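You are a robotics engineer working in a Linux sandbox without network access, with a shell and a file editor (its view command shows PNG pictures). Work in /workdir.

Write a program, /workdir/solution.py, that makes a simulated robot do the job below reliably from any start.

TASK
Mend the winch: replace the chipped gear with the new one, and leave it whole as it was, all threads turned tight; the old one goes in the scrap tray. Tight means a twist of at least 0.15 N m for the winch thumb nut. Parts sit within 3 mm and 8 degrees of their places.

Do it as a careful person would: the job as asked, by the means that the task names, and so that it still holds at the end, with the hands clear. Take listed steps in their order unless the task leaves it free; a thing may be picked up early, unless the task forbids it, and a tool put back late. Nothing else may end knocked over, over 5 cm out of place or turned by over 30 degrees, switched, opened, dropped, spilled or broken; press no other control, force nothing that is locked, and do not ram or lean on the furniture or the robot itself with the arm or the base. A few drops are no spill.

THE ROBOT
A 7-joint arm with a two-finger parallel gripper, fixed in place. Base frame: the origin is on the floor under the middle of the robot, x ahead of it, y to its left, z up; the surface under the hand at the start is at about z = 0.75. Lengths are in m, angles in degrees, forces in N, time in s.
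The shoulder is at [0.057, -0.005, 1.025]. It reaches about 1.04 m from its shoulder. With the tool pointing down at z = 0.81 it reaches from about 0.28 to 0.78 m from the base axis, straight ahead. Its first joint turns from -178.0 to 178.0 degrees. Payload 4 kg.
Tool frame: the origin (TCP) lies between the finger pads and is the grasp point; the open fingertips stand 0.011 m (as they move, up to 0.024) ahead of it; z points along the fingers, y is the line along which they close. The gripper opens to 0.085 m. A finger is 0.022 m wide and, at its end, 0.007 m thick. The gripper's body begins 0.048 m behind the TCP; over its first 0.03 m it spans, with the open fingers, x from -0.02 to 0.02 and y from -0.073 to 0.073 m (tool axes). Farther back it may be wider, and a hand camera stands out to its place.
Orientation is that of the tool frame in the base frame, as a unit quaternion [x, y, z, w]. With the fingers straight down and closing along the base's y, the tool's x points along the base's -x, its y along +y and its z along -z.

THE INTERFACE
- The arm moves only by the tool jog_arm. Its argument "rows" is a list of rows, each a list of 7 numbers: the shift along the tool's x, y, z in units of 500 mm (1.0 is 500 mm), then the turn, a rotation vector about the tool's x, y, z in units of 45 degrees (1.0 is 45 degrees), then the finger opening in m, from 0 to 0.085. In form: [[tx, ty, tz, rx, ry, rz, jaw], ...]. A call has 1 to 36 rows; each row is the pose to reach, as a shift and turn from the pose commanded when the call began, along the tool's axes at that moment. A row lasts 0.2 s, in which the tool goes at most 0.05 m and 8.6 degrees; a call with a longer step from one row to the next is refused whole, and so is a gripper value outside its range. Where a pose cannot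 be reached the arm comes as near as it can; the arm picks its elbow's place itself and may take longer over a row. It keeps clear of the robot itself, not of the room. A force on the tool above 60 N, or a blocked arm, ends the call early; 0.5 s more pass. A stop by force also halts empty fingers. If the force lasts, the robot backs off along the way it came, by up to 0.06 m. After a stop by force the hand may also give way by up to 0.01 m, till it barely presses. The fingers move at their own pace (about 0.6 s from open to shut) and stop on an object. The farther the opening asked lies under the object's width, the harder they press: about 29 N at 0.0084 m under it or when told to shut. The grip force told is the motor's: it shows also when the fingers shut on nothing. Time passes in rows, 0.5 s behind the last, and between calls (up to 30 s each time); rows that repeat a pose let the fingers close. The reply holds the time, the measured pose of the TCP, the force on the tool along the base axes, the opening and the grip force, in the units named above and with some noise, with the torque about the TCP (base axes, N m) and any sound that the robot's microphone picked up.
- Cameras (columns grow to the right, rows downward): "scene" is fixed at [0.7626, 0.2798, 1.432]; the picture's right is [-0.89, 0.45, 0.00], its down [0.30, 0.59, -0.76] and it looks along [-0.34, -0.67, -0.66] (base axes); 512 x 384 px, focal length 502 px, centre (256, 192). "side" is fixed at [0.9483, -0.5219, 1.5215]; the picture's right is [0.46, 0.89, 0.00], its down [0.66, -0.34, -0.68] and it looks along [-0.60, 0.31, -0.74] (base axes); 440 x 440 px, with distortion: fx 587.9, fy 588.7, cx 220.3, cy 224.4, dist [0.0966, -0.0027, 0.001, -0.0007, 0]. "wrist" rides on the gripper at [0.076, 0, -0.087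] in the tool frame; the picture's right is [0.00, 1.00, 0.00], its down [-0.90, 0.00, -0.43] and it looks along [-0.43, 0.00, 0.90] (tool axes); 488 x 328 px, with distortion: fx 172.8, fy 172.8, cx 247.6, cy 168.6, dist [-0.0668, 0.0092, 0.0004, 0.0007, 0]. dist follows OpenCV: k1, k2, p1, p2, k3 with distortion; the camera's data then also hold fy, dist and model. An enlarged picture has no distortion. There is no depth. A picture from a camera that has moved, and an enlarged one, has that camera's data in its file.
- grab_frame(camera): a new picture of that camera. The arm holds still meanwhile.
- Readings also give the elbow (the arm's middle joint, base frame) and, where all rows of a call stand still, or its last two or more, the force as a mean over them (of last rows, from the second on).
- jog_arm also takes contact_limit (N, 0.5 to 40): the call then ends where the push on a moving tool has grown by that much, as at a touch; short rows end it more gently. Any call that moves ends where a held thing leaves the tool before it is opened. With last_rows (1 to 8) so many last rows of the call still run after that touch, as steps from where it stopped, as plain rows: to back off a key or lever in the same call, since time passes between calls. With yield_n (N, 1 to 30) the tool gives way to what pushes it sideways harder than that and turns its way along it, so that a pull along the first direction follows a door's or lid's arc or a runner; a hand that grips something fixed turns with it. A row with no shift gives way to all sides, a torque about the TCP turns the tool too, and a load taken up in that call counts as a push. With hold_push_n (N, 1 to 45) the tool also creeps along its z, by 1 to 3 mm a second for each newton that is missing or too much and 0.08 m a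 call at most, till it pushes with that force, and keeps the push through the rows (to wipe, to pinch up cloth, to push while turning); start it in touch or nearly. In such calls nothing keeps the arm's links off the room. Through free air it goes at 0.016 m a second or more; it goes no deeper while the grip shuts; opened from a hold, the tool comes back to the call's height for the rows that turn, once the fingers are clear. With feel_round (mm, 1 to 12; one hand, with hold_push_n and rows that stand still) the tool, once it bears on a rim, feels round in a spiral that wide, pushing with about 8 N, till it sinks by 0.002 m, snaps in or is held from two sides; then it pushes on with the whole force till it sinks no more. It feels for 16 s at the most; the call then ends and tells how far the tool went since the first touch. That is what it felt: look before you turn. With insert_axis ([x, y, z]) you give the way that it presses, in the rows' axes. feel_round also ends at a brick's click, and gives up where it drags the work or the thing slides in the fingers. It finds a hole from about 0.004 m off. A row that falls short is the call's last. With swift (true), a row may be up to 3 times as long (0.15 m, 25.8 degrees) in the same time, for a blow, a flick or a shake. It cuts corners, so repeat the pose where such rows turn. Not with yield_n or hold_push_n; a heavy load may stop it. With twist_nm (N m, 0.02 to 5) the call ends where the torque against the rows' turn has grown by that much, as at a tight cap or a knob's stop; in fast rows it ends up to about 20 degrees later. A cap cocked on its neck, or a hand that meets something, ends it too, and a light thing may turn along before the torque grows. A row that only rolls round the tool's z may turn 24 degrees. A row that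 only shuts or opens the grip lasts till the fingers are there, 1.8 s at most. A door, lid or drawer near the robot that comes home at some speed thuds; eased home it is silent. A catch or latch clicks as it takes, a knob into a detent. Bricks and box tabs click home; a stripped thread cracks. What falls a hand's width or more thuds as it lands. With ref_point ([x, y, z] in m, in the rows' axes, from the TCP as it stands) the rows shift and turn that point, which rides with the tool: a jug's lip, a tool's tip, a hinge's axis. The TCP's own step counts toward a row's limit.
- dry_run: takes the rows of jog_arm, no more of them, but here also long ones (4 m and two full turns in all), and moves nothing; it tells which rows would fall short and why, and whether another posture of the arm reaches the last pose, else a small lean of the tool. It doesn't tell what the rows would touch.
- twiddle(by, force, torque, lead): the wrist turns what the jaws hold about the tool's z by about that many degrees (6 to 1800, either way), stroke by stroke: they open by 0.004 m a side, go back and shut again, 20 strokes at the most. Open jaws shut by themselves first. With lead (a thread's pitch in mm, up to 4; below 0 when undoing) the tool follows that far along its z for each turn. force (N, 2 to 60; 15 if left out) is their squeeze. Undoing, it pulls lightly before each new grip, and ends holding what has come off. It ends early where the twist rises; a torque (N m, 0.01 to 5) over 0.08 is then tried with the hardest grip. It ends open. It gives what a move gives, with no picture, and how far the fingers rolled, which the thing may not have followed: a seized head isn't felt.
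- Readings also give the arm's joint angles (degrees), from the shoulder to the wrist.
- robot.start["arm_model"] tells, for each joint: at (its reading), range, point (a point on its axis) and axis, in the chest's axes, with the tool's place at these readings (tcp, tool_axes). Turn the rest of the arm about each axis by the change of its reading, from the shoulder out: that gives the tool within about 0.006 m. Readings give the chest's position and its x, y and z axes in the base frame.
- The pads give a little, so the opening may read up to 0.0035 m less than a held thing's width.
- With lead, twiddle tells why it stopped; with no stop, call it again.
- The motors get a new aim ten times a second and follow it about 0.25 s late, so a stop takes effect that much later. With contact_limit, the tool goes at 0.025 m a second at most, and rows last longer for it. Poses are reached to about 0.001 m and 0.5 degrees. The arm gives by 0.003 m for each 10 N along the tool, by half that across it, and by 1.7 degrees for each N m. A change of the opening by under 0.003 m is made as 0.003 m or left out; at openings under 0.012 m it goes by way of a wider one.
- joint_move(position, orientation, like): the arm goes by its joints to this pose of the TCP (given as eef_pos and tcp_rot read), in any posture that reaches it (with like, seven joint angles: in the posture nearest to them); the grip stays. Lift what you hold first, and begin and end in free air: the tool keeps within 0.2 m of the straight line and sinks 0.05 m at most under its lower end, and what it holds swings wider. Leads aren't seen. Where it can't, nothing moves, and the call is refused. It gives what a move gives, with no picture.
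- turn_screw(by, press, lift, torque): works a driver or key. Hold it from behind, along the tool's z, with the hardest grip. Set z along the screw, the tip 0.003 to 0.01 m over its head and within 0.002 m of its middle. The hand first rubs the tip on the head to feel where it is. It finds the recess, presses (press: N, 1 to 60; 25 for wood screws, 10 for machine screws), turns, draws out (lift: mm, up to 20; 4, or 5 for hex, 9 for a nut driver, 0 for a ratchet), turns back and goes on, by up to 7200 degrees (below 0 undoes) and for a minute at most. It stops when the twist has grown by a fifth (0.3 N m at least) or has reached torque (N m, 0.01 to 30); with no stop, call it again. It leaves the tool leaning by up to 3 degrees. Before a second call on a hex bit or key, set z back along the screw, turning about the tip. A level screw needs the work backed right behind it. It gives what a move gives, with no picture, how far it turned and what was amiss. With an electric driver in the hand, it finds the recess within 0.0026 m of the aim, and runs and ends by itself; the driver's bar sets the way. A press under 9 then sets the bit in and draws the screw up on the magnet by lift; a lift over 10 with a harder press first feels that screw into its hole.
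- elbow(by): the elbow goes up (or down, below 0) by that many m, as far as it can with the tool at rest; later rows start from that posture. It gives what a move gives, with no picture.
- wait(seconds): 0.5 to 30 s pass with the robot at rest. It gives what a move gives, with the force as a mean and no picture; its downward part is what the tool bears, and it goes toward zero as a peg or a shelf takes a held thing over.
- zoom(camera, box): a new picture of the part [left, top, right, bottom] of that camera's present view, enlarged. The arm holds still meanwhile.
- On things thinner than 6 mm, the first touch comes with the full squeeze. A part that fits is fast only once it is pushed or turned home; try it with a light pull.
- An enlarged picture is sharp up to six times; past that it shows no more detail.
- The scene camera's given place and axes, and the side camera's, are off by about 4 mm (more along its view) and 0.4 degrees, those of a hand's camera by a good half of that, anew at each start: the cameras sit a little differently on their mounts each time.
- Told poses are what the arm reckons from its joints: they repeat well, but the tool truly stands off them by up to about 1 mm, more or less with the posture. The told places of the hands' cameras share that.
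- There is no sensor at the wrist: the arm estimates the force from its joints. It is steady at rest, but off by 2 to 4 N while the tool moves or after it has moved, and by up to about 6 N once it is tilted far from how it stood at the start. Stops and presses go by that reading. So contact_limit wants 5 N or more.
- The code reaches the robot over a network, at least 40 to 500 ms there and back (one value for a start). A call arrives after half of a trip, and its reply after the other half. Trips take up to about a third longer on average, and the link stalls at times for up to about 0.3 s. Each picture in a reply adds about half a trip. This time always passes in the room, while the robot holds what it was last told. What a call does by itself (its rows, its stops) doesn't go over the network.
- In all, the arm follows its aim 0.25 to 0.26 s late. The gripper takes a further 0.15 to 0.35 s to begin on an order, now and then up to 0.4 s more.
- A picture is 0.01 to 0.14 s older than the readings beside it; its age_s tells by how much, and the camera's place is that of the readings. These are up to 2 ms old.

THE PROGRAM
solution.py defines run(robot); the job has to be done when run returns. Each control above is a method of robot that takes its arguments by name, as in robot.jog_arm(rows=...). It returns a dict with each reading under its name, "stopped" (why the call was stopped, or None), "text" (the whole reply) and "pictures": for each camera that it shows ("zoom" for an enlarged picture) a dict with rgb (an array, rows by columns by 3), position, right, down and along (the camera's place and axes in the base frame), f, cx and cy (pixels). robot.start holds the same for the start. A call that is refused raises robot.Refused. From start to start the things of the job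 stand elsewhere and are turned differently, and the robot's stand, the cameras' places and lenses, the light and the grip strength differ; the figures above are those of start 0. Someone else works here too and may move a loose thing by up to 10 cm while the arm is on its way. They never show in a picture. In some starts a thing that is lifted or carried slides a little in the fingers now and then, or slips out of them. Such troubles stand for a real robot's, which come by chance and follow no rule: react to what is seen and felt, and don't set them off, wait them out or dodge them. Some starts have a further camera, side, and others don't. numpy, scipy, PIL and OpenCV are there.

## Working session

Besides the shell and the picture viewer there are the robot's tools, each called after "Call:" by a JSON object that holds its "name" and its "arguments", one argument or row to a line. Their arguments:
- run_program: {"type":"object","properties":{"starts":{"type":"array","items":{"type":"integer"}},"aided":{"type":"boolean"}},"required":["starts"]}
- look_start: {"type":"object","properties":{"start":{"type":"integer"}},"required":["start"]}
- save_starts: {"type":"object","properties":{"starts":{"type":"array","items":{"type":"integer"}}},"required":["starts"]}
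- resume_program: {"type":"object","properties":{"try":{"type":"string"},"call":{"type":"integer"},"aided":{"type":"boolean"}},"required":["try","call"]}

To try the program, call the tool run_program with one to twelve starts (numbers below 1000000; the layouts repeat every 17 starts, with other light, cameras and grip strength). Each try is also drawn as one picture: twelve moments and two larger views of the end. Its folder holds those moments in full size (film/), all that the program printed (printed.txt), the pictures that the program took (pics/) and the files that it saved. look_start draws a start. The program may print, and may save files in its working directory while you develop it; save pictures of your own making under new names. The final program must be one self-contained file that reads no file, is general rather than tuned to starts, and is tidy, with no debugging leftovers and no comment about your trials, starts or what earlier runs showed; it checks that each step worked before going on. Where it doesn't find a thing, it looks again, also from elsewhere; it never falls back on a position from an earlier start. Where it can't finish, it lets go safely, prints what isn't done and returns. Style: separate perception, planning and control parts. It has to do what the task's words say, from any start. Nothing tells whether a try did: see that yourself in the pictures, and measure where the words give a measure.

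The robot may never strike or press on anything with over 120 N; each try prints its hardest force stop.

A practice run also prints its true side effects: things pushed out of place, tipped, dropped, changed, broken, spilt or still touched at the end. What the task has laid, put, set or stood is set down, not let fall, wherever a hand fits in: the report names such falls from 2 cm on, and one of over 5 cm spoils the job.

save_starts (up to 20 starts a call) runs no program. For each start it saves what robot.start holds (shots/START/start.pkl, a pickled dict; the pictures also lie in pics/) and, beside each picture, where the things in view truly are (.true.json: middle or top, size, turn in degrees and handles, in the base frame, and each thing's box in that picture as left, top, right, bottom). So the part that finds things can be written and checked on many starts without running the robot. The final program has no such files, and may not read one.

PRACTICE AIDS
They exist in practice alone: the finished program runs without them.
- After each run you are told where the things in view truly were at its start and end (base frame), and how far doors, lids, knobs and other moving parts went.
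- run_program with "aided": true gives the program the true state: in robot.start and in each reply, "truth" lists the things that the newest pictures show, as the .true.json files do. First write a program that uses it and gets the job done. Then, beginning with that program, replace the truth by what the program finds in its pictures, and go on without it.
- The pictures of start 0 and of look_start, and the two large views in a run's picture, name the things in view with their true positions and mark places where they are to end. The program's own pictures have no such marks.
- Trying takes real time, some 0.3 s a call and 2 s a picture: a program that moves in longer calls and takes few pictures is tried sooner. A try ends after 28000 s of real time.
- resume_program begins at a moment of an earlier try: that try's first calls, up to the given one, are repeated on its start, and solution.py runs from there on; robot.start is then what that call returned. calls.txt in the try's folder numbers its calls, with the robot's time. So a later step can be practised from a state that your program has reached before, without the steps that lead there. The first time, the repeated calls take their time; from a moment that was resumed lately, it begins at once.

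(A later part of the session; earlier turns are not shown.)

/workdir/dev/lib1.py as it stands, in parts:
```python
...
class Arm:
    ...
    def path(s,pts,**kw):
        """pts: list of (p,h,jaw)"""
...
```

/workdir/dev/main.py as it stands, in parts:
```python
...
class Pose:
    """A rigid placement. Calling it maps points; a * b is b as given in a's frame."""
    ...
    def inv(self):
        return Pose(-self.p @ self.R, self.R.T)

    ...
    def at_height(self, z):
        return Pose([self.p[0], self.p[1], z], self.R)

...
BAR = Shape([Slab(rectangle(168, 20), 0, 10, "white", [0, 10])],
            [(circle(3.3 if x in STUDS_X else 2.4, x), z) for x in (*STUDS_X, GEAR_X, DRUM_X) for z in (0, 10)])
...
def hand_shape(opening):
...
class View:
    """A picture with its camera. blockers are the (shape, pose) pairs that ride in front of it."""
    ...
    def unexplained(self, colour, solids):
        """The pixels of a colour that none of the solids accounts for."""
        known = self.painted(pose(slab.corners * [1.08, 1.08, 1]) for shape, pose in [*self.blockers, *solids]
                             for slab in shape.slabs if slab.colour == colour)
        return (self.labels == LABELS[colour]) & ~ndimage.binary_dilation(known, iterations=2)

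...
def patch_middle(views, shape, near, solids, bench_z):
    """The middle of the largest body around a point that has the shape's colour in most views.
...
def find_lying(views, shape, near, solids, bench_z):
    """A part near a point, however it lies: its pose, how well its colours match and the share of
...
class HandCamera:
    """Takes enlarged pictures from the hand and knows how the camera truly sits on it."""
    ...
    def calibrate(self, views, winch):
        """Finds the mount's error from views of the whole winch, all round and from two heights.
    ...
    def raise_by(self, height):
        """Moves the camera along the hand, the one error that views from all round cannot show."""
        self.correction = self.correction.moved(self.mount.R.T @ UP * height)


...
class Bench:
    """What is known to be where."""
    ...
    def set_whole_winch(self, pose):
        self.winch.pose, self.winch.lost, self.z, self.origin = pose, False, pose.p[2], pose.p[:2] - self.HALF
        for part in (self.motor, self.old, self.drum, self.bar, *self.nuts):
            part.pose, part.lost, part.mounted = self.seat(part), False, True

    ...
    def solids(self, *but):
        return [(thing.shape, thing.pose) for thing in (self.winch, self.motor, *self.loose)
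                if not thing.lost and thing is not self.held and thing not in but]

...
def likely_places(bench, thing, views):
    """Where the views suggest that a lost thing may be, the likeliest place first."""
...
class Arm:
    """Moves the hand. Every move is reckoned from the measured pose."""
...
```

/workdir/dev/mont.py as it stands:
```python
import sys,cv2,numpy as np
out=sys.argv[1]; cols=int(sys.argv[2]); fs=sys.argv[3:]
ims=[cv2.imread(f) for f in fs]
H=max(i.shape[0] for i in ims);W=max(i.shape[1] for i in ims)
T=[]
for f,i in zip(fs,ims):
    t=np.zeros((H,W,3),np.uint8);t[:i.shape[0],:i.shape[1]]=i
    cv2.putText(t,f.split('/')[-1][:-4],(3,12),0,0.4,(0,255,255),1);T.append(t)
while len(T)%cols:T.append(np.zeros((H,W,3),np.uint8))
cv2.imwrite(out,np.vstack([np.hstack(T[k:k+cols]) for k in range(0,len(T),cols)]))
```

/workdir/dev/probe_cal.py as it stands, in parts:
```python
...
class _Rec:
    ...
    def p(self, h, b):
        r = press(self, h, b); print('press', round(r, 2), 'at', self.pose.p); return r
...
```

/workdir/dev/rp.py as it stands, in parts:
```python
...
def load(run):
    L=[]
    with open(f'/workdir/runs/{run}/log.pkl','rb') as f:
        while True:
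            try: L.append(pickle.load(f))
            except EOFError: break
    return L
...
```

Call:
{"name": "run_program", "arguments": {
  "starts": [11906,22112,27215,19,15],
  "aided": true
}}

```text
start 11906: the program ran to its end; ended at 48 s after 27 calls; force stops 0; side effects: none; picture: runs/038_start11906/film.png
truly, at the start (base frame, m): new gear middle [0.31, -0.354, 0.764], turned 88.0 degrees; drum gear middle [0.268, -0.495, 0.8], turned -180.0 degrees; bridge bar middle [0.292, -0.495, 0.821], turned -180.0 degrees; winch thumb nut middle [0.364, -0.495, 0.833], turned -180.0 degrees; winch thumb nut middle [0.22, -0.495, 0.833], turned -180.0 degrees; chipped gear middle [0.304, -0.495, 0.8], turned -180.0 degrees; scrap tray top [0.096, -0.5, 0.754], turned -111.0 degrees; scrap tray middle [0.096, -0.5, 0.762], turned -111.0 degrees; red holder lead middle [-0.114, -0.626, 0.751]; large pulley middle [-0.044, -0.665, 0.751], turned 167.0 degrees; drive belt middle [-0.044, -0.67, 0.751]; round motor middle [-0.016, -0.696, 0.756], turned -180.0 degrees; black holder lead middle [-0.136, -0.655, 0.751]; flat-sided motor middle [-0.065, -0.708, 0.757], turned 174.0 degrees; battery holder middle [-0.105, -0.706, 0.757], turned 172.0 degrees; large motor clip middle [-0.016, -0.73, 0.755], turned -180.0 degrees
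truly, at the end (base frame, m): new gear middle [0.31, -0.354, 0.764], turned 88.0 degrees; drum gear middle [0.268, -0.495, 0.8], turned -180.0 degrees; bridge bar middle [0.292, -0.495, 0.821], turned 180.0 degrees; winch thumb nut middle [0.364, -0.495, 0.833], turned -180.0 degrees; winch thumb nut middle [0.22, -0.495, 0.833], turned -180.0 degrees; chipped gear middle [0.304, -0.495, 0.8], turned -180.0 degrees; scrap tray top [0.096, -0.5, 0.754], turned -111.0 degrees; dynamo crank middle [0.387, -0.607, 0.818], turned to 0.0 degrees (shut 0.0, open 360.0); hand dynamo middle [0.42, -0.61, 0.773], turned 175.0 degrees; scrap tray middle [0.096, -0.5, 0.762], turned -111.0 degrees; propeller middle [0.271, -0.739, 0.81], turned -172.0 degrees; fan switch middle [0.177, -0.763, 0.776], turned to -14.0 degrees (shut -14.0, open 14.0); fan second spring middle [0.212, -0.776, 0.768], slid to 0.0084 (shut 0.0, open 0.009); battery fan model middle [0.235, -0.785, 0.786], turned -172.0 degrees; double-a battery middle [0.23, -0.798, 0.768], turned -82.0 degrees; propeller middle [0.391, -0.808, 0.812], turned 138.0 degrees
truly, parts that move: dynamo crank turns from 0 (shut) to 360 (open) degrees: 0 at the start, 0 to 0 on the way, 0 at the end; fan switch turns from -14 (shut) to 14 (open) degrees: -14 at the start, -14 to -14 on the way, -14 at the end; lamp head turns from 0 (shut) to 60 (open) degrees: -0 at the start, -0 to -0 on the way, -0 at the end; fan second spring slides from 0 (shut) to 9 (open) mm: 8.4 at the start, 8.4 to 8.4 on the way, 8.4 at the end
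rough [ 291.11 -494.69  750.  ] 0.1 fit [ 292.47 -497.08  746.31] -0.58 0.88 corr [-0.1  -1.64  4.37] [-0.21 -0.5   0.42]
press 3.89 at [ 292.7 -496.2  850.5]

start 22112: the program ran to its end; ended at 49 s after 24 calls; force stops 0; side effects: none; picture: runs/038_start22112/film.png
truly, at the start (base frame, m): new gear middle [0.301, -0.389, 0.764], turned 61.0 degrees; drum gear middle [0.268, -0.495, 0.8], turned 180.0 degrees; bridge bar middle [0.292, -0.495, 0.821], turned 180.0 degrees; winch thumb nut middle [0.364, -0.495, 0.833], turned 180.0 degrees; winch thumb nut middle [0.22, -0.495, 0.833], turned 180.0 degrees; chipped gear middle [0.304, -0.495, 0.8], turned 180.0 degrees; scrap tray top [0.111, -0.437, 0.754], turned 126.0 degrees; scrap tray middle [0.111, -0.437, 0.762], turned 126.0 degrees; large pulley middle [-0.045, -0.665, 0.751], turned 167.0 degrees; drive belt middle [-0.044, -0.67, 0.751]; red holder lead middle [-0.114, -0.626, 0.751]; round motor middle [-0.017, -0.696, 0.756], turned 180.0 degrees; flat-sided motor middle [-0.065, -0.708, 0.757], turned 174.0 degrees; black holder lead middle [-0.137, -0.655, 0.751]; large motor clip middle [-0.016, -0.73, 0.755], turned 180.0 degrees; battery holder middle [-0.105, -0.706, 0.757], turned 172.0 degrees
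truly, at the end (base frame, m): new gear middle [0.301, -0.389, 0.764], turned 61.0 degrees; drum gear middle [0.268, -0.495, 0.8], turned 180.0 degrees; bridge bar middle [0.292, -0.495, 0.821], turned 180.0 degrees; winch thumb nut middle [0.364, -0.495, 0.833], turned 180.0 degrees; winch thumb nut middle [0.22, -0.495, 0.833], turned 180.0 degrees; chipped gear middle [0.304, -0.495, 0.8], turned 180.0 degrees; scrap tray top [0.111, -0.437, 0.754], turned 126.0 degrees; dynamo crank middle [0.386, -0.607, 0.818], turned to 0.0 degrees (shut 0.0, open 360.0); hand dynamo middle [0.42, -0.61, 0.773], turned 175.0 degrees; scrap tray middle [0.111, -0.437, 0.762], turned 126.0 degrees; propeller middle [0.271, -0.739, 0.81], turned -172.0 degrees; fan switch middle [0.177, -0.763, 0.776], turned to -14.0 degrees (shut -14.0, open 14.0); fan second spring middle [0.212, -0.776, 0.768], slid to 0.0084 (shut 0.0, open 0.009); battery fan model middle [0.235, -0.785, 0.786], turned -172.0 degrees; double-a battery middle [0.23, -0.798, 0.768], turned -82.0 degrees; propeller middle [0.39, -0.808, 0.812], turned 138.0 degrees
truly, parts that move: dynamo crank turns from 0 (shut) to 360 (open) degrees: 0 at the start, 0 to 0 on the way, 0 at the end; fan switch turns from -14 (shut) to 14 (open) degrees: -14 at the start, -14 to -14 on the way, -14 at the end; fan second spring slides from 0 (shut) to 9 (open) mm: 8.4 at the start, 8.4 to 8.4 on the way, 8.4 at the end; lamp head turns from 0 (shut) to 60 (open) degrees: -0 at the start, -0 to -0 on the way, -0 at the end
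rough [ 291.87 -490.59  750.  ] 0.6 fit [ 292.48 -493.83  749.66] 0.7 0.89 corr [-2.22  0.85 -1.73] [-0.19 -0.13 -0.29]
press 0.74 at [ 292.9 -493.8  850.7]

start 27215: the program ran to its end; ended at 56 s after 28 calls; force stops 0; side effects: none; picture: runs/038_start27215/film.png
truly, at the start (base frame, m): new gear middle [0.281, -0.51, 0.764], turned -109.0 degrees; drum gear middle [0.218, -0.645, 0.8], turned 180.0 degrees; bridge bar middle [0.242, -0.645, 0.821], turned 180.0 degrees; winch thumb nut middle [0.314, -0.645, 0.833], turned 180.0 degrees; winch thumb nut middle [0.17, -0.645, 0.833], turned 180.0 degrees; chipped gear middle [0.254, -0.645, 0.8], turned 180.0 degrees; scrap tray top [0.032, -0.658, 0.754], turned -155.0 degrees
truly, at the end (base frame, m): new gear middle [0.281, -0.51, 0.764], turned -109.0 degrees; drum gear middle [0.218, -0.645, 0.8], turned 180.0 degrees; bridge bar middle [0.242, -0.645, 0.821], turned 180.0 degrees; winch thumb nut middle [0.314, -0.645, 0.833], turned 180.0 degrees; winch thumb nut middle [0.17, -0.645, 0.833], turned 180.0 degrees; chipped gear middle [0.254, -0.645, 0.8], turned 180.0 degrees; scrap tray top [0.032, -0.658, 0.754], turned -155.0 degrees; dynamo crank middle [0.336, -0.757, 0.818], turned to 0.0 degrees (shut 0.0, open 360.0); hand dynamo middle [0.37, -0.76, 0.773], turned 175.0 degrees; scrap tray middle [0.032, -0.658, 0.762], turned -155.0 degrees; propeller middle [0.221, -0.889, 0.81], turned -172.0 degrees; fan switch middle [0.127, -0.913, 0.776], turned to -14.0 degrees (shut -14.0, open 14.0); fan second spring middle [0.162, -0.926, 0.768], slid to 0.0084 (shut 0.0, open 0.009); battery fan model middle [0.185, -0.935, 0.786], turned -172.0 degrees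; double-a battery middle [0.18, -0.948, 0.768], turned -82.0 degrees; propeller middle [0.34, -0.958, 0.812], turned 138.0 degrees
truly, parts that move: dynamo crank turns from 0 (shut) to 360 (open) degrees: 0 at the start, 0 to 0 on the way, 0 at the end; fan switch turns from -14 (shut) to 14 (open) degrees: -14 at the start, -14 to -14 on the way, -14 at the end; fan second spring slides from 0 (shut) to 9 (open) mm: 8.4 at the start, 8.4 to 8.4 on the way, 8.4 at the end
rough [ 242.63 -645.27  750.  ] 0.0 fit [ 241.55 -646.11  755.03] -0.2 0.89 corr [-0.77 -0.16 -1.84] [-0.15 -0.19 -0.03]
press -5.53 at [ 241.2 -645.7  849.8]

start 19: the program ran to its end; ended at 58 s after 28 calls; force stops 0; side effects: none; picture: runs/038_start19/film.png
truly, at the start (base frame, m): new gear middle [0.164, -0.541, 0.764], turned 108.0 degrees; drum gear middle [0.168, -0.645, 0.8], turned -180.0 degrees; bridge bar middle [0.192, -0.645, 0.821], turned -180.0 degrees; winch thumb nut middle [0.264, -0.645, 0.833], turned -180.0 degrees; winch thumb nut middle [0.12, -0.645, 0.833], turned -180.0 degrees; chipped gear middle [0.204, -0.645, 0.8], turned -180.0 degrees; scrap tray top [0.011, -0.575, 0.754], turned 22.0 degrees; scrap tray middle [0.011, -0.575, 0.762], turned 22.0 degrees
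truly, at the end (base frame, m): new gear middle [0.164, -0.541, 0.764], turned 108.0 degrees; drum gear middle [0.168, -0.645, 0.8], turned -180.0 degrees; bridge bar middle [0.192, -0.645, 0.821], turned -180.0 degrees; winch thumb nut middle [0.264, -0.645, 0.833], turned -180.0 degrees; winch thumb nut middle [0.12, -0.645, 0.833], turned -180.0 degrees; chipped gear middle [0.204, -0.645, 0.8], turned -180.0 degrees; scrap tray top [0.011, -0.575, 0.754], turned 22.0 degrees; dynamo crank middle [0.287, -0.757, 0.818], turned to 0.0 degrees (shut 0.0, open 360.0); hand dynamo middle [0.32, -0.76, 0.773], turned 175.0 degrees; scrap tray middle [0.011, -0.575, 0.762], turned 22.0 degrees; propeller middle [0.171, -0.889, 0.81], turned -172.0 degrees; fan switch middle [0.077, -0.913, 0.776], turned to -14.0 degrees (shut -14.0, open 14.0); battery fan model middle [0.135, -0.935, 0.786], turned -172.0 degrees; double-a battery middle [0.13, -0.948, 0.768], turned -82.0 degrees; propeller middle [0.291, -0.958, 0.812], turned 138.0 degrees; double-a battery middle [0.116, -0.954, 0.768], turned 98.0 degrees
truly, parts that move: dynamo crank turns from 0 (shut) to 360 (open) degrees: 0 at the start, 0 to 0 on the way, 0 at the end; fan switch turns from -14 (shut) to 14 (open) degrees: -14 at the start, -14 to -14 on the way, -14 at the end; lamp head turns from 0 (shut) to 60 (open) degrees: -0 at the start, -0 to -0 on the way, -0 at the end
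rough [ 188.69 -642.37  750.  ] 0.1 fit [ 191.87 -643.39  744.85] -0.18 0.81 corr [0.58 1.34 3.11] [-0.13 -0.02  0.14]
press 4.85 at [ 192.6 -643.9  850. ]

start 15: the program ran to its end; ended at 54 s after 25 calls; force stops 0; side effects: none; picture: runs/038_start15/film.png
truly, at the start (base frame, m): new gear middle [0.281, -0.51, 0.764], turned -109.0 degrees; drum gear middle [0.218, -0.645, 0.8], turned 180.0 degrees; bridge bar middle [0.242, -0.645, 0.821], turned 180.0 degrees; winch thumb nut middle [0.314, -0.645, 0.833], turned 180.0 degrees; winch thumb nut middle [0.17, -0.645, 0.833], turned 180.0 degrees; chipped gear middle [0.254, -0.645, 0.8], turned 180.0 degrees; scrap tray top [0.032, -0.658, 0.754], turned -155.0 degrees; scrap tray middle [0.032, -0.658, 0.762], turned -155.0 degrees; dynamo crank middle [0.336, -0.757, 0.818], turned to 0.0 degrees (shut 0.0, open 360.0)
truly, at the end (base frame, m): new gear middle [0.281, -0.51, 0.764], turned -109.0 degrees; drum gear middle [0.218, -0.645, 0.8], turned 180.0 degrees; bridge bar middle [0.242, -0.645, 0.821], turned 180.0 degrees; winch thumb nut middle [0.314, -0.645, 0.833], turned 180.0 degrees; winch thumb nut middle [0.17, -0.645, 0.833], turned 180.0 degrees; chipped gear middle [0.254, -0.645, 0.8], turned 180.0 degrees; scrap tray top [0.032, -0.658, 0.754], turned -155.0 degrees; dynamo crank middle [0.336, -0.757, 0.818], turned to 0.0 degrees (shut 0.0, open 360.0); hand dynamo middle [0.37, -0.76, 0.773], turned 175.0 degrees; scrap tray middle [0.032, -0.658, 0.762], turned -155.0 degrees; propeller middle [0.221, -0.889, 0.81], turned -172.0 degrees; fan switch middle [0.127, -0.913, 0.776], turned to -14.0 degrees (shut -14.0, open 14.0); battery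 fan model middle [0.185, -0.935, 0.786], turned -172.0 degrees; double-a battery middle [0.18, -0.948, 0.768], turned -82.0 degrees; double-a battery middle [0.165, -0.954, 0.768], turned 98.0 degrees; round motor middle [-0.067, -0.846, 0.756], turned 180.0 degrees
truly, parts that move: dynamo crank turns from 0 (shut) to 360 (open) degrees: 0 at the start, 0 to 0 on the way, 0 at the end; fan switch turns from -14 (shut) to 14 (open) degrees: -14 at the start, -14 to -14 on the way, -14 at the end; lamp head turns from 0 (shut) to 60 (open) degrees: -0 at the start, -0 to -0 on the way, -0 at the end
rough [ 242.14 -646.5   750.  ] -0.0 fit [ 241.14 -645.1   740.89] -0.36 0.9 corr [ 1.19 -4.19  4.57] [-0.07 -0.04  0.22]
press 8.41 at [ 241.6 -645.1  849.6]
```

```bash
cd /workdir; cp solution.py dev/probe_cal.py; cp dev/solution_final_730e.py solution.py; md5sum solution.py
```

```text
730eda70c378da2c4f5730d1a48c471c  solution.py
```

```bash
cd /workdir; ls -d runs/032*; cat > dev/miss.py <<'E'
import sys, json, glob, numpy as np
for r in sys.argv[1:]:
    fs = sorted(glob.glob(f'runs/{r}/pics/*_zoom.json'))
    print('==', r)
    out = []
    for f in fs:
        j = json.load(open(f))
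        out.append((f.split('/')[-1][:3], round(j['f']), np.round(np.array(j['position']) * 1000).astype(int).tolist()))
    print(' '.join(f"{a}:{b}" for a, b, c in out))
E
python3 dev/miss.py 032_start6803 033_start13607 033_start17009 034_start28916
```

```text
runs/032_start10205
runs/032_start1700
runs/032_start3401
runs/032_start5102
runs/032_start6803
runs/032_start8504
== 032_start6803
002:151 004:453 007:621 009:451 012:618 014:358 017:254 019:356 022:254 031:151 034:151 036:151 039:151 041:492 044:489 046:490 049:492 052:1028 103:1026 106:1028 151:1024 153:290 167:385 170:799 184:930 186:876 194:151 200:992 202:1014 204:1000 205:1024 214:691 223:870 225:925 234:151 236:151 239:151 241:151 243:398 245:397 247:396 249:398 252:929 261:627 270:806 272:386 282:224 293:292 295:1024 302:875 339:889 341:1028 349:881 388:888 390:151 392:151 394:151 396:151
== 033_start13607
002:151 004:450 007:625 009:451 012:621 014:358 017:254 019:356 022:253 032:151 035:151 038:151 040:151 043:428 045:426 048:425 050:426 053:1028 101:1026 104:1030 145:1026 147:291 164:387 166:802 182:930 184:872 195:151 200:990 202:1016 204:1004 205:1024 217:692 225:872 227:935 233:628 240:812 242:388 252:225 259:293 261:1026 267:881 308:889 310:1024 322:151 324:151 326:151 328:151 330:525 332:526 334:525 336:525 339:1024 351:874 388:886 390:151 392:151 394:151 396:151
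== 033_start17009
002:151 004:447 007:686 009:447 012:693 014:372 016:252 019:376 021:247 033:151 035:151 038:151 040:151 043:481 045:478 048:478 050:478 053:1024 102:1024 105:1028 150:1027 152:291 168:386 171:800 184:930 186:874 196:151 202:990 204:1014 206:1002 207:1026 214:692 221:872 223:928 234:625 243:809 245:384 256:151 258:151 260:151 263:151 265:200 267:199 269:198 271:197 274:434 289:429 291:387 302:224 307:291 309:1027 316:884 354:889 356:1026 367:874 407:888 409:151 412:151 414:151 416:151
== 034_start28916
002:151 004:473 007:601 009:417 012:720 014:382 017:252 019:377 022:252 034:151 036:151 039:151 041:151 044:436 046:435 049:436 051:437 054:1016 103:1028 106:1026 149:1026 151:293 168:387 170:801 183:936 185:871 197:151 202:996 205:1017 207:1002 208:1026 215:695 222:874 224:933 233:631 240:809 242:387 257:151 259:151 261:151 263:151 266:231 268:234 270:232 272:232 274:214 276:214 279:213 281:213 283:351 285:190 287:191 289:342 292:151 294:151 296:151 298:151 300:238 302:195 304:192 306:227 309:241 311:240 313:240 315:240 317:389 326:226 334:291 336:1026 346:885 385:870 387:1026 398:886 437:889 440:151 442:151 444:151 446:151
```

```bash
cd /workdir; P=runs; python3 dev/mont.py /tmp/m.png 3 $P/032_start6803/pics/{225,234,243}_zoom.png $P/033_start13607/pics/{310,322,330}_zoom.png $P/033_start17009/pics/{245,256,274}_zoom.png $P/034_start28916/pics/{242,257,317}_zoom.png; python3 - <<'E'
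import json, numpy as np
def hit(f, z=0.76):
    j=json.load(open(f)); p=np.array(j['position']); d=np.array(j['along'])+np.array(j['right'])*(244-j['cx'])/j['f']+np.array(j['down'])*(164-j['cy'])/j['f']
    return (p+d*(z-p[2])/d[2])[:2]*1000
for r,a,b in (('032_start6803',225,252),('033_start13607',310,339),('033_start17009',245,274),('034_start28916',242,317)):
    A,B=[hit(f'/workdir/runs/{r}/pics/{n:03d}_zoom.json') for n in (a,b)]
    print(r,A.round(),B.round(),np.linalg.norm(A-B).round())
E
```

```text
032_start6803 [ 193. -646.] [ 146. -676.] 56.0
033_start13607 [ 113. -464.] [ 166. -477.] 55.0
033_start17009 [ 120. -500.] [ 151. -418.] 88.0
034_start28916 [ 407. -579.] [ 356. -527.] 72.0
```

View /tmp/m.png

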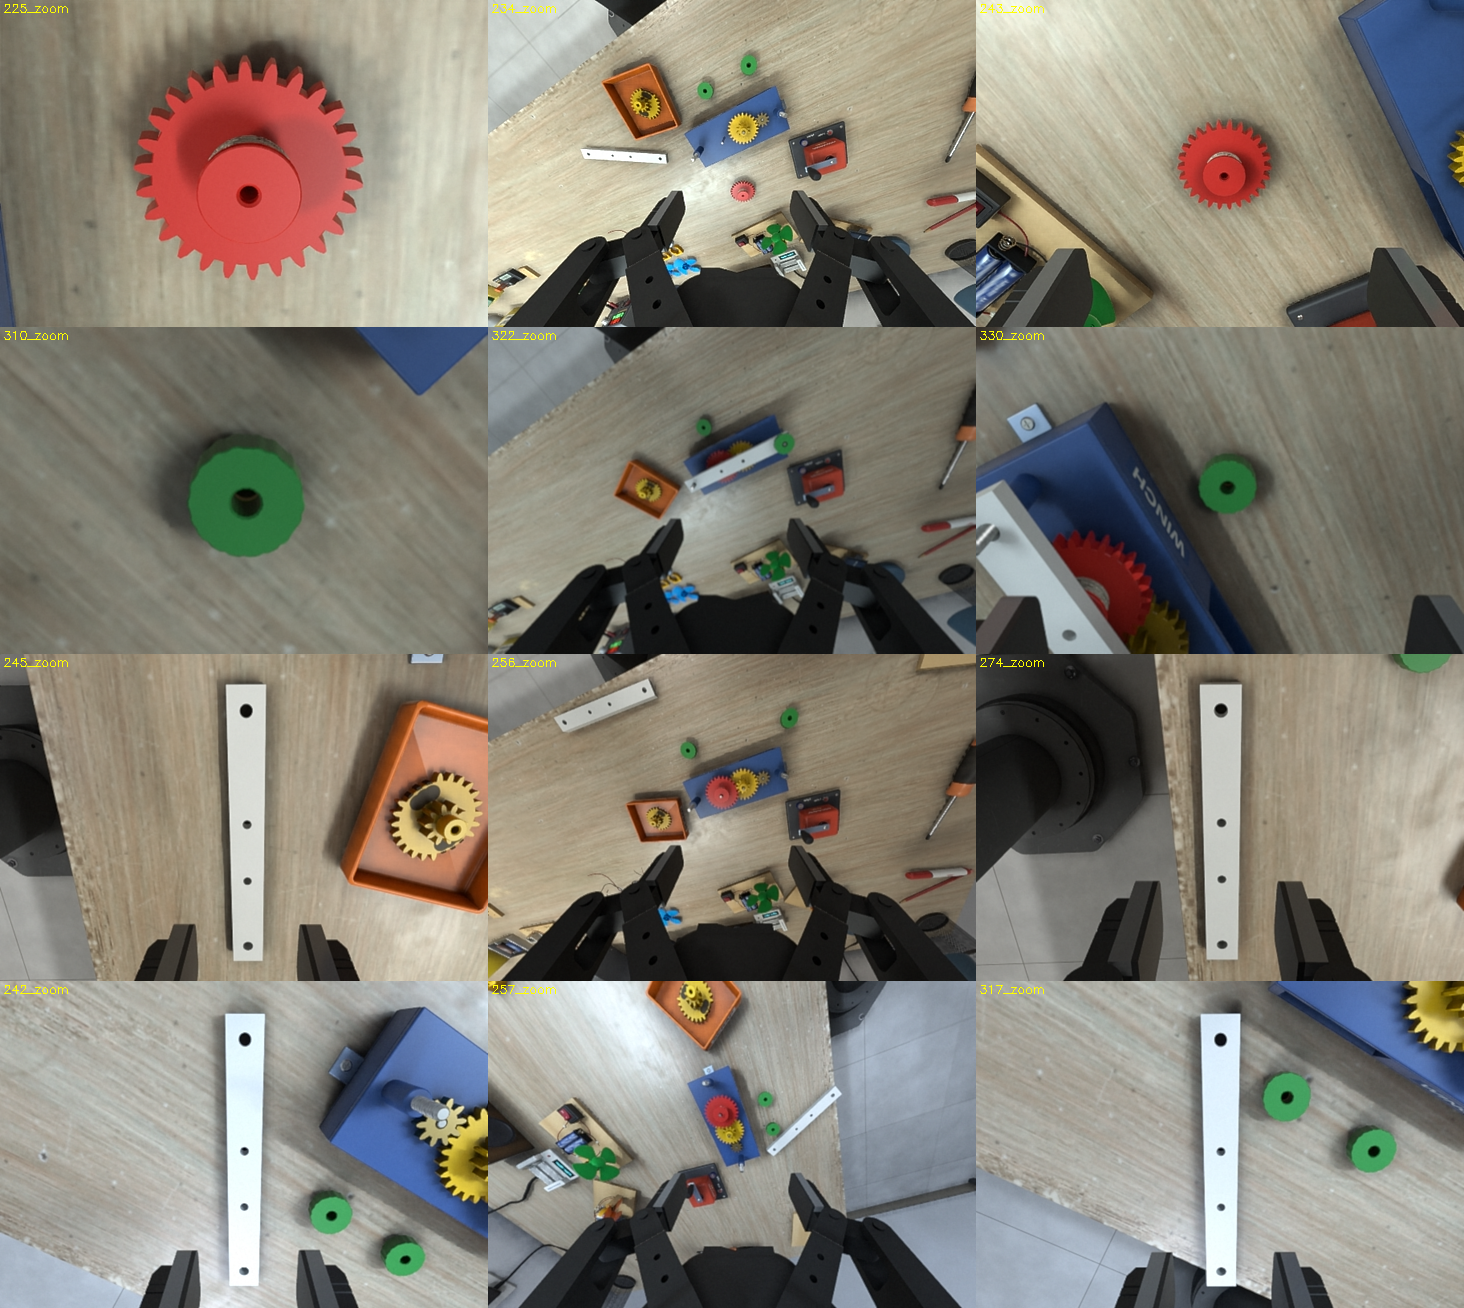

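```bash
cd /workdir; P=runs/034_start28916/pics; python3 dev/mont.py /tmp/m.png 4 $P/{266,268,270,272,274,276,279,281,283,285,287,289,300,302,304,306,309,311,313,315}_zoom.png; python3 -c "
import cv2; i=cv2.imread('/tmp/m.png'); cv2.imwrite('/tmp/m.png', cv2.resize(i,None,fx=0.75,fy=0.75,interpolation=cv2.INTER_AREA))"; sed -n 639,725p solution.py; grep -n "def feel_to" -A4 solution.py
```

```text
def patch_middle(views, shape, near, solids, bench_z):
    """The middle of the largest body around a point that has the shape's colour in most views.
    Glare drops out, since it lies elsewhere in each. Seen from above, the body is somewhat too tall."""
    across = span(shape.radius + 45, 3)
    points = np.stack(np.meshgrid(near[0] + across, near[1] + across, bench_z + np.arange(1.5, 100, 3)), -1)
    votes = np.zeros(points.shape[:-1], int)
    for view in views:
        pixels = view.project(points)
        columns, rows = np.moveaxis(np.clip(np.round(pixels), 0, view.size - 1).astype(int), -1, 0)
        votes += view.contains(pixels) & view.unexplained(shape.colour, solids)[rows, columns]
    bodies, count = ndimage.label(votes >= np.clip(votes.max(), 1, len(views) - 1))
    bodies = [(points[bodies == number], 4.0 ** votes[bodies == number]) for number in range(1, count + 1)]
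    middles = [(weights.sum(), np.average(body, 0, weights) - 6 * UP) for body, weights in bodies]
    merits = [size / (1 + (level_distance(middle, near) / 40) ** 2) for size, middle in middles]
    return middles[np.argmax(merits)][1] if middles else near


def guesses_by_colour(score, shape, middle):
    """Likely poses of a shape's middle, as (pose, whether its tilt is in doubt): the best ways of
    resting on something flat, and the best pose at any tilt, either way up."""
    def improved(poses, free):
        levers, climbs = [8 if shape is BAR else shape.radius, shape.radius, shape.radius], []
        for pose in poses:
            axes = zip(pose.R.T, levers) if free else [(UP, shape.radius)]
            moves = ([np.r_[axis, 0, 0, 0] for axis in pose.R.T]
                     + [np.r_[0, 0, 0, np.degrees(axis / lever)] for axis, lever in axes])
            climbs.append(climb(score, pose, moves, (4, 2, 1, 0.5)))
        return [pose for _, pose in sorted(climbs, key=lambda item: -item[0])]

    rests = improved([max((Pose.upright(middle, yaw) * Pose.turned(x=tilt) for yaw in range(0, 360, 10)), key=score)
                      for tilt in shape.resting_tilts], False)
    tilted = improved(rests, True)[0]
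    tilted = [tilted, *improved([tilted * Pose.turned(x=180)], True)]
    return [(pose, False) for pose in rests[:3]] + [(pose, True) for pose in tilted]


def find_lying(views, shape, near, solids, bench_z):
    """A part near a point, however it lies: its pose, how well its colours match and the share of
    its edges that show. Of two poses that fit alike, the one that explains more edges wins."""
    middle, to_foot = patch_middle(views, shape, near, solids, bench_z), Pose(-shape.middle)
    colours, fits = colour_score(views, shape, solids, middle[2]), []

    def depth(pose, allowed):
        return max(bench_z - allowed - pose(shape.corners)[:, 2].min(), 0)

    def score(centred):
        pose = centred * to_foot
        return colours(pose) - 0.03 * depth(pose, 1)

    for centred, doubtful in guesses_by_colour(score, shape, middle):
        pose = centred * to_foot
        if doubtful and shape is not BAR:
            turns = lattice(span(12, 2), span(12, 2), [0]) @ pose.R.T
            pose = best_by_edges(views, shape, yaw_choices(shape, pose, False), solids, span(2, 2)[:, None] * UP, turns)
        shifts = lattice(span(2, 1), span(2, 1), span(4, 2))
        pose = best_by_edges(views, shape, yaw_choices(shape, pose, True), solids, shifts)
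        pose = with_pinion_phase(views, shape, fit_edges(views, shape, pose, ANY_WAY, solids)[0], solids)
        pose, share, _ = fit_edges(views, shape, pose, ANY_WAY, solids)
        match = colours(pose) - 0.1 * depth(pose, 1.5)
        shown = np.mean([len(view.visible_edges(shape, pose, solids)[0]) for view in views]) / len(shape.edges[0])
        fits.append((match + 2 * shown * (share - 0.4) - 0.05 * doubtful, pose, match, share))
    pose, match, share = max(fits, key=lambda fit: fit[0])[1:]
    if shape is BAR and pose.tilt > 90:
        pose = pose * to_foot.inv() * Pose.turned(x=180) * to_foot
    return pose, match, share


def scarred_share(view, pose, solids):
    """The share of an upright gear's face that shows the dark scars of broken teeth."""
    points = pose(trace(circle(17.5), GEAR.slabs[0].high, 0.5)[0])
    columns, rows = np.round(view.project(points[view.shows(points, [(GEAR, pose), *solids])])).astype(int).T
    red, foreign = view.smooth[rows, columns, 0], view.labels[rows, columns] != LABELS[GEAR.colour]
    return np.sum(foreign & (red < 0.6 * red.max(initial=0))) / max(len(red), 1)


def measure_grip(view, shape, guess):
    """How a part sits in the hand, and the share of its edges that show."""
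    view, pivot = view.from_hand(), Pose(UP * -18)
    pitches = [pivot.moved(turn=(0, pitch, 0)) * pivot.inv() * guess for pitch in span(21, 3)]
    poses = [pose for pitched in pitches for pose in yaw_choices(shape, pitched, False)]
    fits = []
    for pose in (guess, best_by_edges([view], shape, poses, (), lattice(span(7, 1), [0], np.arange(-10, 5, 1.5)))):
        pose = fit_edges([view], shape, pose, IN_THE_HAND)[0]
        fits.append(fit_edges([view], shape, pose, IN_THE_HAND)[:2])
    return max(fits, key=lambda fit: fit[1])


1215:    def feel_to(self, height, limit, **options):
1216-        return self.feel(UP * (height - self.pose.p[2]), limit, **options)
1217-
1218-    def press(self, height, beyond=9.0):
1219-        """Lowers the hand till it bears on something. Gives how far above a height that is."""
```

View /tmp/m.png

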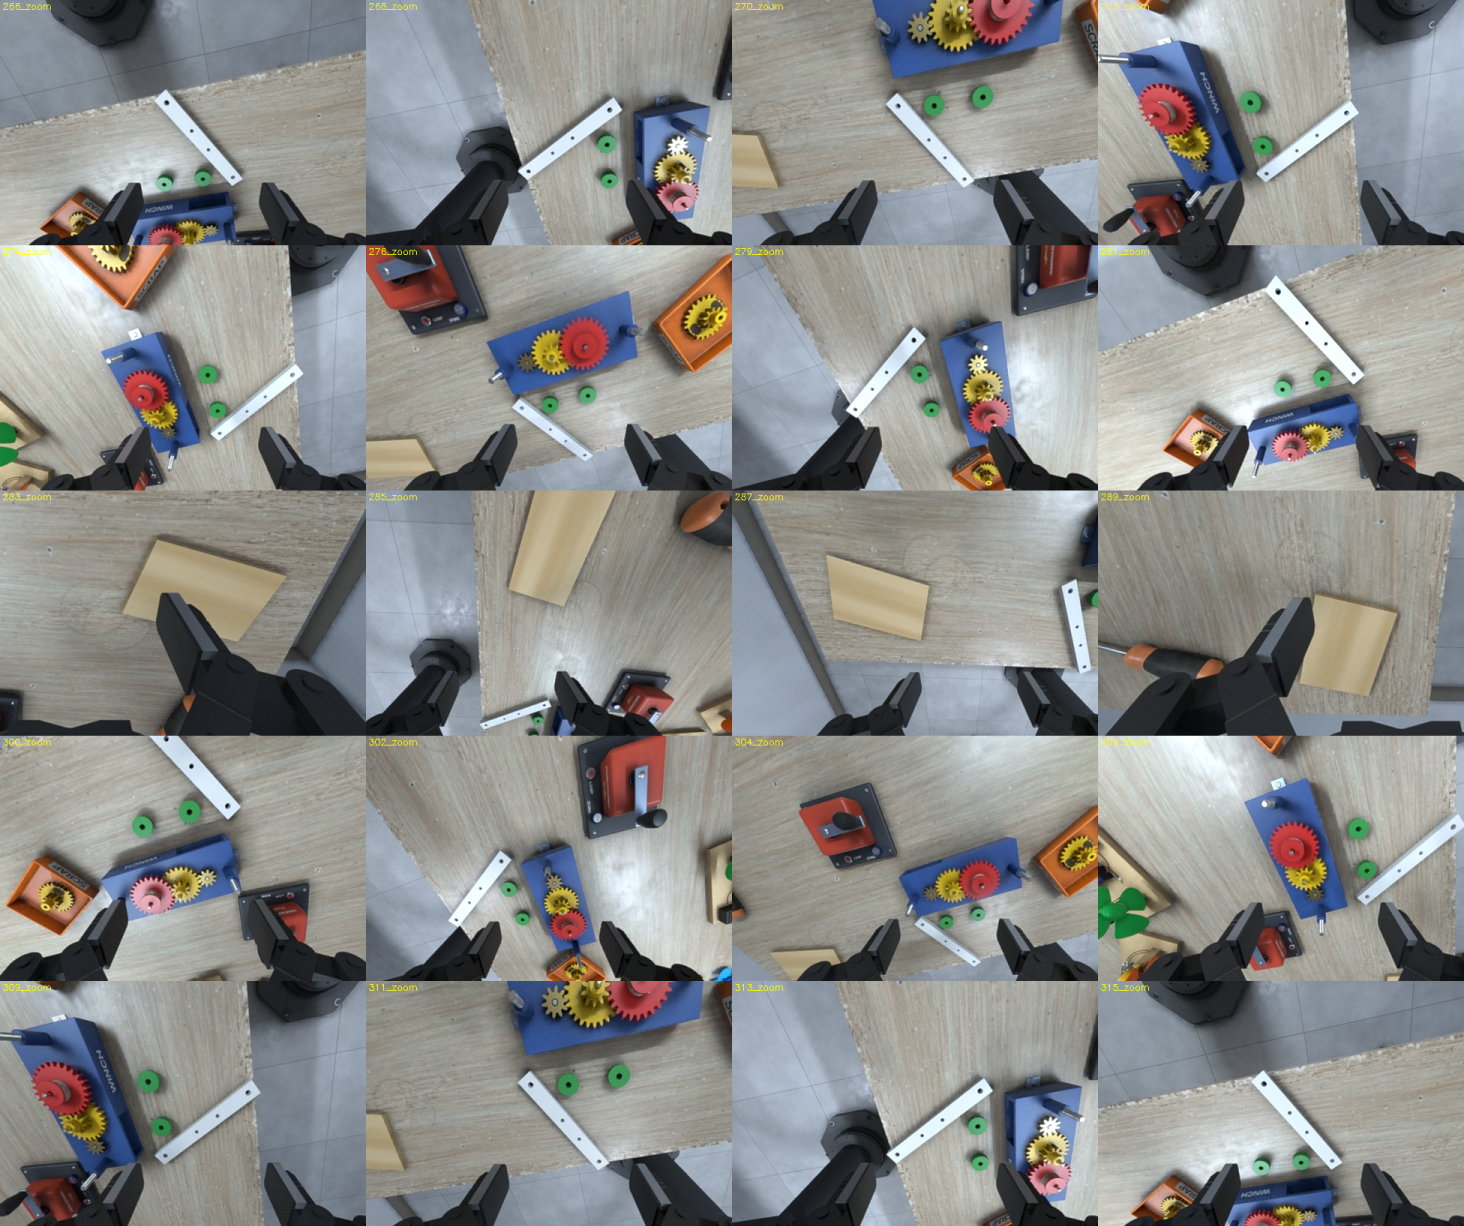

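```bash
cd /workdir; sed -n 336,432p solution.py; cat runs/034_start28916/pics/266_zoom.json; cat > dev/t13.py <<'E'
import sys, json, pickle, numpy as np, cv2
sys.path.insert(0, '/workdir/dev')
from main import *
import main
np.set_printoptions(suppress=True, precision=2)
def pic(r, name):
    j = json.load(open(f'/workdir/runs/{r}/pics/{name}.json')); j['rgb'] = cv2.imread(f'/workdir/runs/{r}/pics/{name}.png')[..., ::-1].copy(); return j
f = open('/workdir/runs/038_start15/log.pkl', 'rb'); start = pickle.load(f)[2]
class R: pass
rb = R(); rb.start = start
def camera():
    return HandCamera(rb, Arm(rb))
def views(r, ns, cam, opening=85):
    out = []
    for n in ns:
        v = View(pic(r, f'{n:03d}_zoom'), cam.correction); v.hand = v.told * cam.mount.inv(); v.blockers = [(hand_shape(opening), v.hand)]; out.append(v)
    return out
E
cat > /tmp/a.py <<'E'
exec(open('/workdir/dev/t13.py').read())
r = '034_start28916'; cam = camera()
w, share = cam.calibrate(views(r, [4, 7, 9, 12, 14, 17, 19, 22], cam), Pose([292, -645, 750]))
print(w.p, w.yaw, share, cam.correction.p)
cam.raise_by(750 - w.p[2]); b = Bench(); b.set_whole_winch(w.at_height(750))
b.nuts[0].lost = b.nuts[1].lost = True; b.bar.lost = True; b.bar.mounted = False
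b.new.pose, b.new.lost = b.old.pose, False; b.old.lost = True
sv = views(r, [257, 259, 261, 263], cam)
places = likely_places(b, b.bar, sv); print(np.array(places))
for ns in ([266, 268, 270, 272], [309, 311, 313, 315]):
    vs = views(r, ns, cam); near = np.mean([v.hand.p for v in vs], 0); near[2] = 762
    print('near', near, 'patch', patch_middle(vs, BAR, near, b.solids(b.bar), 750))
    p, m, s = find_lying(vs, BAR, near, b.solids(b.bar), 750); print(p.p, p.yaw, p.tilt, m, s)
    cv2.imwrite(f'/tmp/l{ns[0]}.png', np.hstack([v.unexplained('white', b.solids(b.bar)).astype(np.uint8) * 255 for v in vs]))
cv2.imwrite('/tmp/m.png', np.vstack([cv2.imread('/tmp/l266.png'), cv2.imread('/tmp/l309.png')]))
E
python3 /tmp/a.py
```

```text
    return Pose(np.array(picture["position"]) * 1000, Rotation.from_matrix(axes).as_matrix())


def lens_matrix(picture):
    return np.array([[picture["f"], 0, picture["cx"] - 0.5],
                     [0, picture.get("fy", picture["f"]), picture["cy"] - 0.5], [0, 0, 1]])


class View:
    """A picture with its camera. blockers are the (shape, pose) pairs that ride in front of it."""

    def __init__(self, picture, correction=Pose()):
        lens = lens_matrix(picture)
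        self.rgb = np.ascontiguousarray(picture["rgb"], np.uint8)
        if picture.get("dist") is not None:
            self.rgb = cv2.undistort(self.rgb, lens, np.array(picture["dist"], float))
        self.focal, self.centre = lens.diagonal()[:2], lens[:2, 2]
        self.size = np.array(self.rgb.shape[1::-1])
        self.told = camera_pose(picture)
        self.pose = self.told * correction
        self.hand, self.blockers = None, []

    def from_hand(self):
        """The same view with the hand's frame as the outer frame."""
        view, back = copy.copy(self), self.hand.inv()
        view.pose, view.hand = back * self.pose, Pose()
        view.blockers = [(shape, back * pose) for shape, pose in self.blockers]
        return view

    def project(self, points):
        local = self.pose.inv()(points)
        return local[..., :2] / np.maximum(local[..., 2:], 1) * self.focal + self.centre

    def contains(self, pixels, margin=0):
        return ((pixels >= margin) & (pixels <= self.size - 1 - margin)).all(-1)

    def ray(self, pixel):
        return self.pose.R @ np.r_[(pixel - self.centre) / self.focal, 1]

    def hit(self, pixel, height):
        """Where a pixel's ray meets a level plane."""
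        ray = self.ray(pixel)
        return self.pose.p + ray * (height - self.pose.p[2]) / min(ray[2], -1e-3)

    def scale(self, point):
        """Pixels to the mm at a point."""
        return self.focal[0] / max(self.pose.inv()(point)[2], 1)

    @cached_property
    def smooth(self):
        return cv2.GaussianBlur(self.rgb.astype(np.float32), (0, 0), 0.8)

    @cached_property
    def labels(self):
        """The colour of each pixel. White is what is pale, and bluer than the bench around it."""
        hue, saturation, value = cv2.split(cv2.cvtColor(self.smooth / 255, cv2.COLOR_RGB2HSV))
        labels = np.zeros(hue.shape, np.uint8)
        reach = int(np.clip(40 * self.scale(self.hit(self.centre, BENCH_Z)), 9, 151)) | 1
        blue = self.smooth[..., 2]
        around = cv2.morphologyEx(blue, cv2.MORPH_OPEN, np.ones((reach, reach), np.uint8))
        around = np.maximum(around, cv2.blur(around, (reach, reach)))
        labels[(saturation < 0.22) & (blue > 1.22 * around + 5)] = LABELS["white"]
        for colour, (middle, spread, least) in HUES.items():
            labels[(np.abs(wrap(hue - middle)) < spread) & (saturation > least) & (value > 0.1)] = LABELS[colour]
        return labels

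    def painted(self, corner_sets):
        """The pixels within the outline of any of the sets of points."""
        canvas = np.zeros(self.size[::-1], np.uint8)
        for corners in corner_sets:
            if corners[:, 2].min() < self.pose.p[2] - 15:
                self.paint(canvas, corners, 1)
        return canvas > 0

    def paint(self, canvas, corners, value, origin=0):
        hull = cv2.convexHull(np.clip(self.project(corners) - origin, -9e3, 9e3).astype(np.float32))
        cv2.fillConvexPoly(canvas, np.round(hull * 16).astype(np.int32), value, shift=4)

    def unexplained(self, colour, solids):
        """The pixels of a colour that none of the solids accounts for."""
        known = self.painted(pose(slab.corners * [1.08, 1.08, 1]) for shape, pose in [*self.blockers, *solids]
                             for slab in shape.slabs if slab.colour == colour)
        return (self.labels == LABELS[colour]) & ~ndimage.binary_dilation(known, iterations=2)

    def blobs(self, colour, solids=(), join=3):
        """Patches of a colour, as (middle, area in pixels)."""
        mask = cv2.morphologyEx(self.unexplained(colour, solids).astype(np.uint8), cv2.MORPH_CLOSE,
                                np.ones((join, join), np.uint8))
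        _, _, stats, middles = cv2.connectedComponentsWithStats(mask)
        return list(zip(middles[1:], stats[1:, cv2.CC_STAT_AREA]))

    def covered(self, solids, floor):
        """The pixels in which the hand or the solids may cover what lies at a height."""
        slabs = (pose(slab.corners) for shape, pose in [*self.blockers, *solids] for slab in shape.slabs)
        return self.painted(corners for corners in slabs if corners[:, 2].max() > floor + 5)

    def overlap(self, shape, pose, covered):
{"position": [0.3647, -0.4277, 0.9806], "right": [0.9813, -0.1922, -0.0037], "down": [-0.1715, -0.8835, 0.4358], "along": [-0.0871, -0.427, -0.9], "f": 231.0, "cx": 266.4, "cy": 207.2, "age_s": 0.042}[ 290.79 -645.63  743.1 ] 0.15701332094181145 0.8963525147258722 [-0.52 -3.36  1.46]
[[ 304.91 -581.1   762.  ]
 [ 348.73 -516.3   762.  ]
 [ 188.97 -633.29  762.  ]
 [ 429.22 -784.47  762.  ]
 [ 217.81 -896.02  762.  ]
 [ 385.02 -840.25  762.  ]
 [  75.24 -713.43  762.  ]
 [ 222.35 -422.25  762.  ]
 [ 454.24 -823.91  762.  ]
 [  49.17 -662.49  762.  ]
 [ 118.18 -435.9   762.  ]
 [ 189.32 -419.03  762.  ]
 [ 170.15 -382.27  762.  ]
 [ 542.94 -521.18  762.  ]
 [ 526.23 -490.95  762.  ]
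 [  13.95 -727.59  762.  ]
 [ 612.85 -577.32  762.  ]
 [ 168.67 -339.99  762.  ]
 [  24.14 -843.5   762.  ]
 [ 590.23 -492.37  762.  ]
 [ -22.61 -902.76  762.  ]
 [ -25.68 -860.85  762.  ]
 [ 225.86 -245.72  762.  ]
 [ 588.36 -357.97  762.  ]
 [-125.36 -688.52  762.  ]
 [ -77.93 -846.24  762.  ]
 [  15.31 -320.6   762.  ]
 [-116.74 -775.57  762.  ]
 [ 664.4  -414.7   762.  ]]
near [ 347.98 -516.77  762.  ] patch [ 352.26 -524.    761.04]
[ 350.58 -514.31  749.96] -61.28732220282692 2.144675213446113 0.5247438045489915 0.8773062730627307
near [ 349.12 -514.51  762.  ] patch [ 352.44 -524.17  761.12]
[ 350.47 -514.36  749.97] -61.290032708954826 1.462618912952884 0.5131036557052728 0.8791512915129152
```

```bash
cd /workdir; sed -n 432,450p solution.py
```

```text
    def overlap(self, shape, pose, covered):
        """How well the shape's colours match the picture (0 to 1), and the share of it in sight."""
        pixels = self.project(pose(shape.corners))
        margin = 0.15 * np.ptp(pixels, axis=0).min() + 2
        wanted = np.array([pixels.min(0) - margin, pixels.max(0) + margin])
        (left, top), (right, bottom) = window = np.clip(wanted, 0, self.size).astype(int)
        if right - left < 3 or bottom - top < 3:
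            return 0.0, 0.0
        canvas = np.zeros((bottom - top, right - left), np.uint8)
        upward = 1 if pose.inv()(self.pose.p)[2] > shape.middle[2] else -1
        for slab in sorted(shape.slabs, key=lambda slab: upward * (slab.low + slab.high)):
            self.paint(canvas, pose(slab.bulk), LABELS[slab.colour], window[0])
        seen = ~covered[top:bottom, left:right]
        expected, found = canvas[seen], self.labels[top:bottom, left:right][seen]
        pairs = [(expected == LABELS[colour], found == LABELS[colour])
                 for colour in {slab.colour for slab in shape.slabs if slab.colour}]
        matches = [np.sum(one & other) / max(np.sum(one | other), 1) for one, other in pairs]
        in_frame = canvas.size / np.prod(wanted[1] - wanted[0])
        return np.mean(matches), in_frame * np.count_nonzero(expected) / max(np.count_nonzero(canvas), 1)
```

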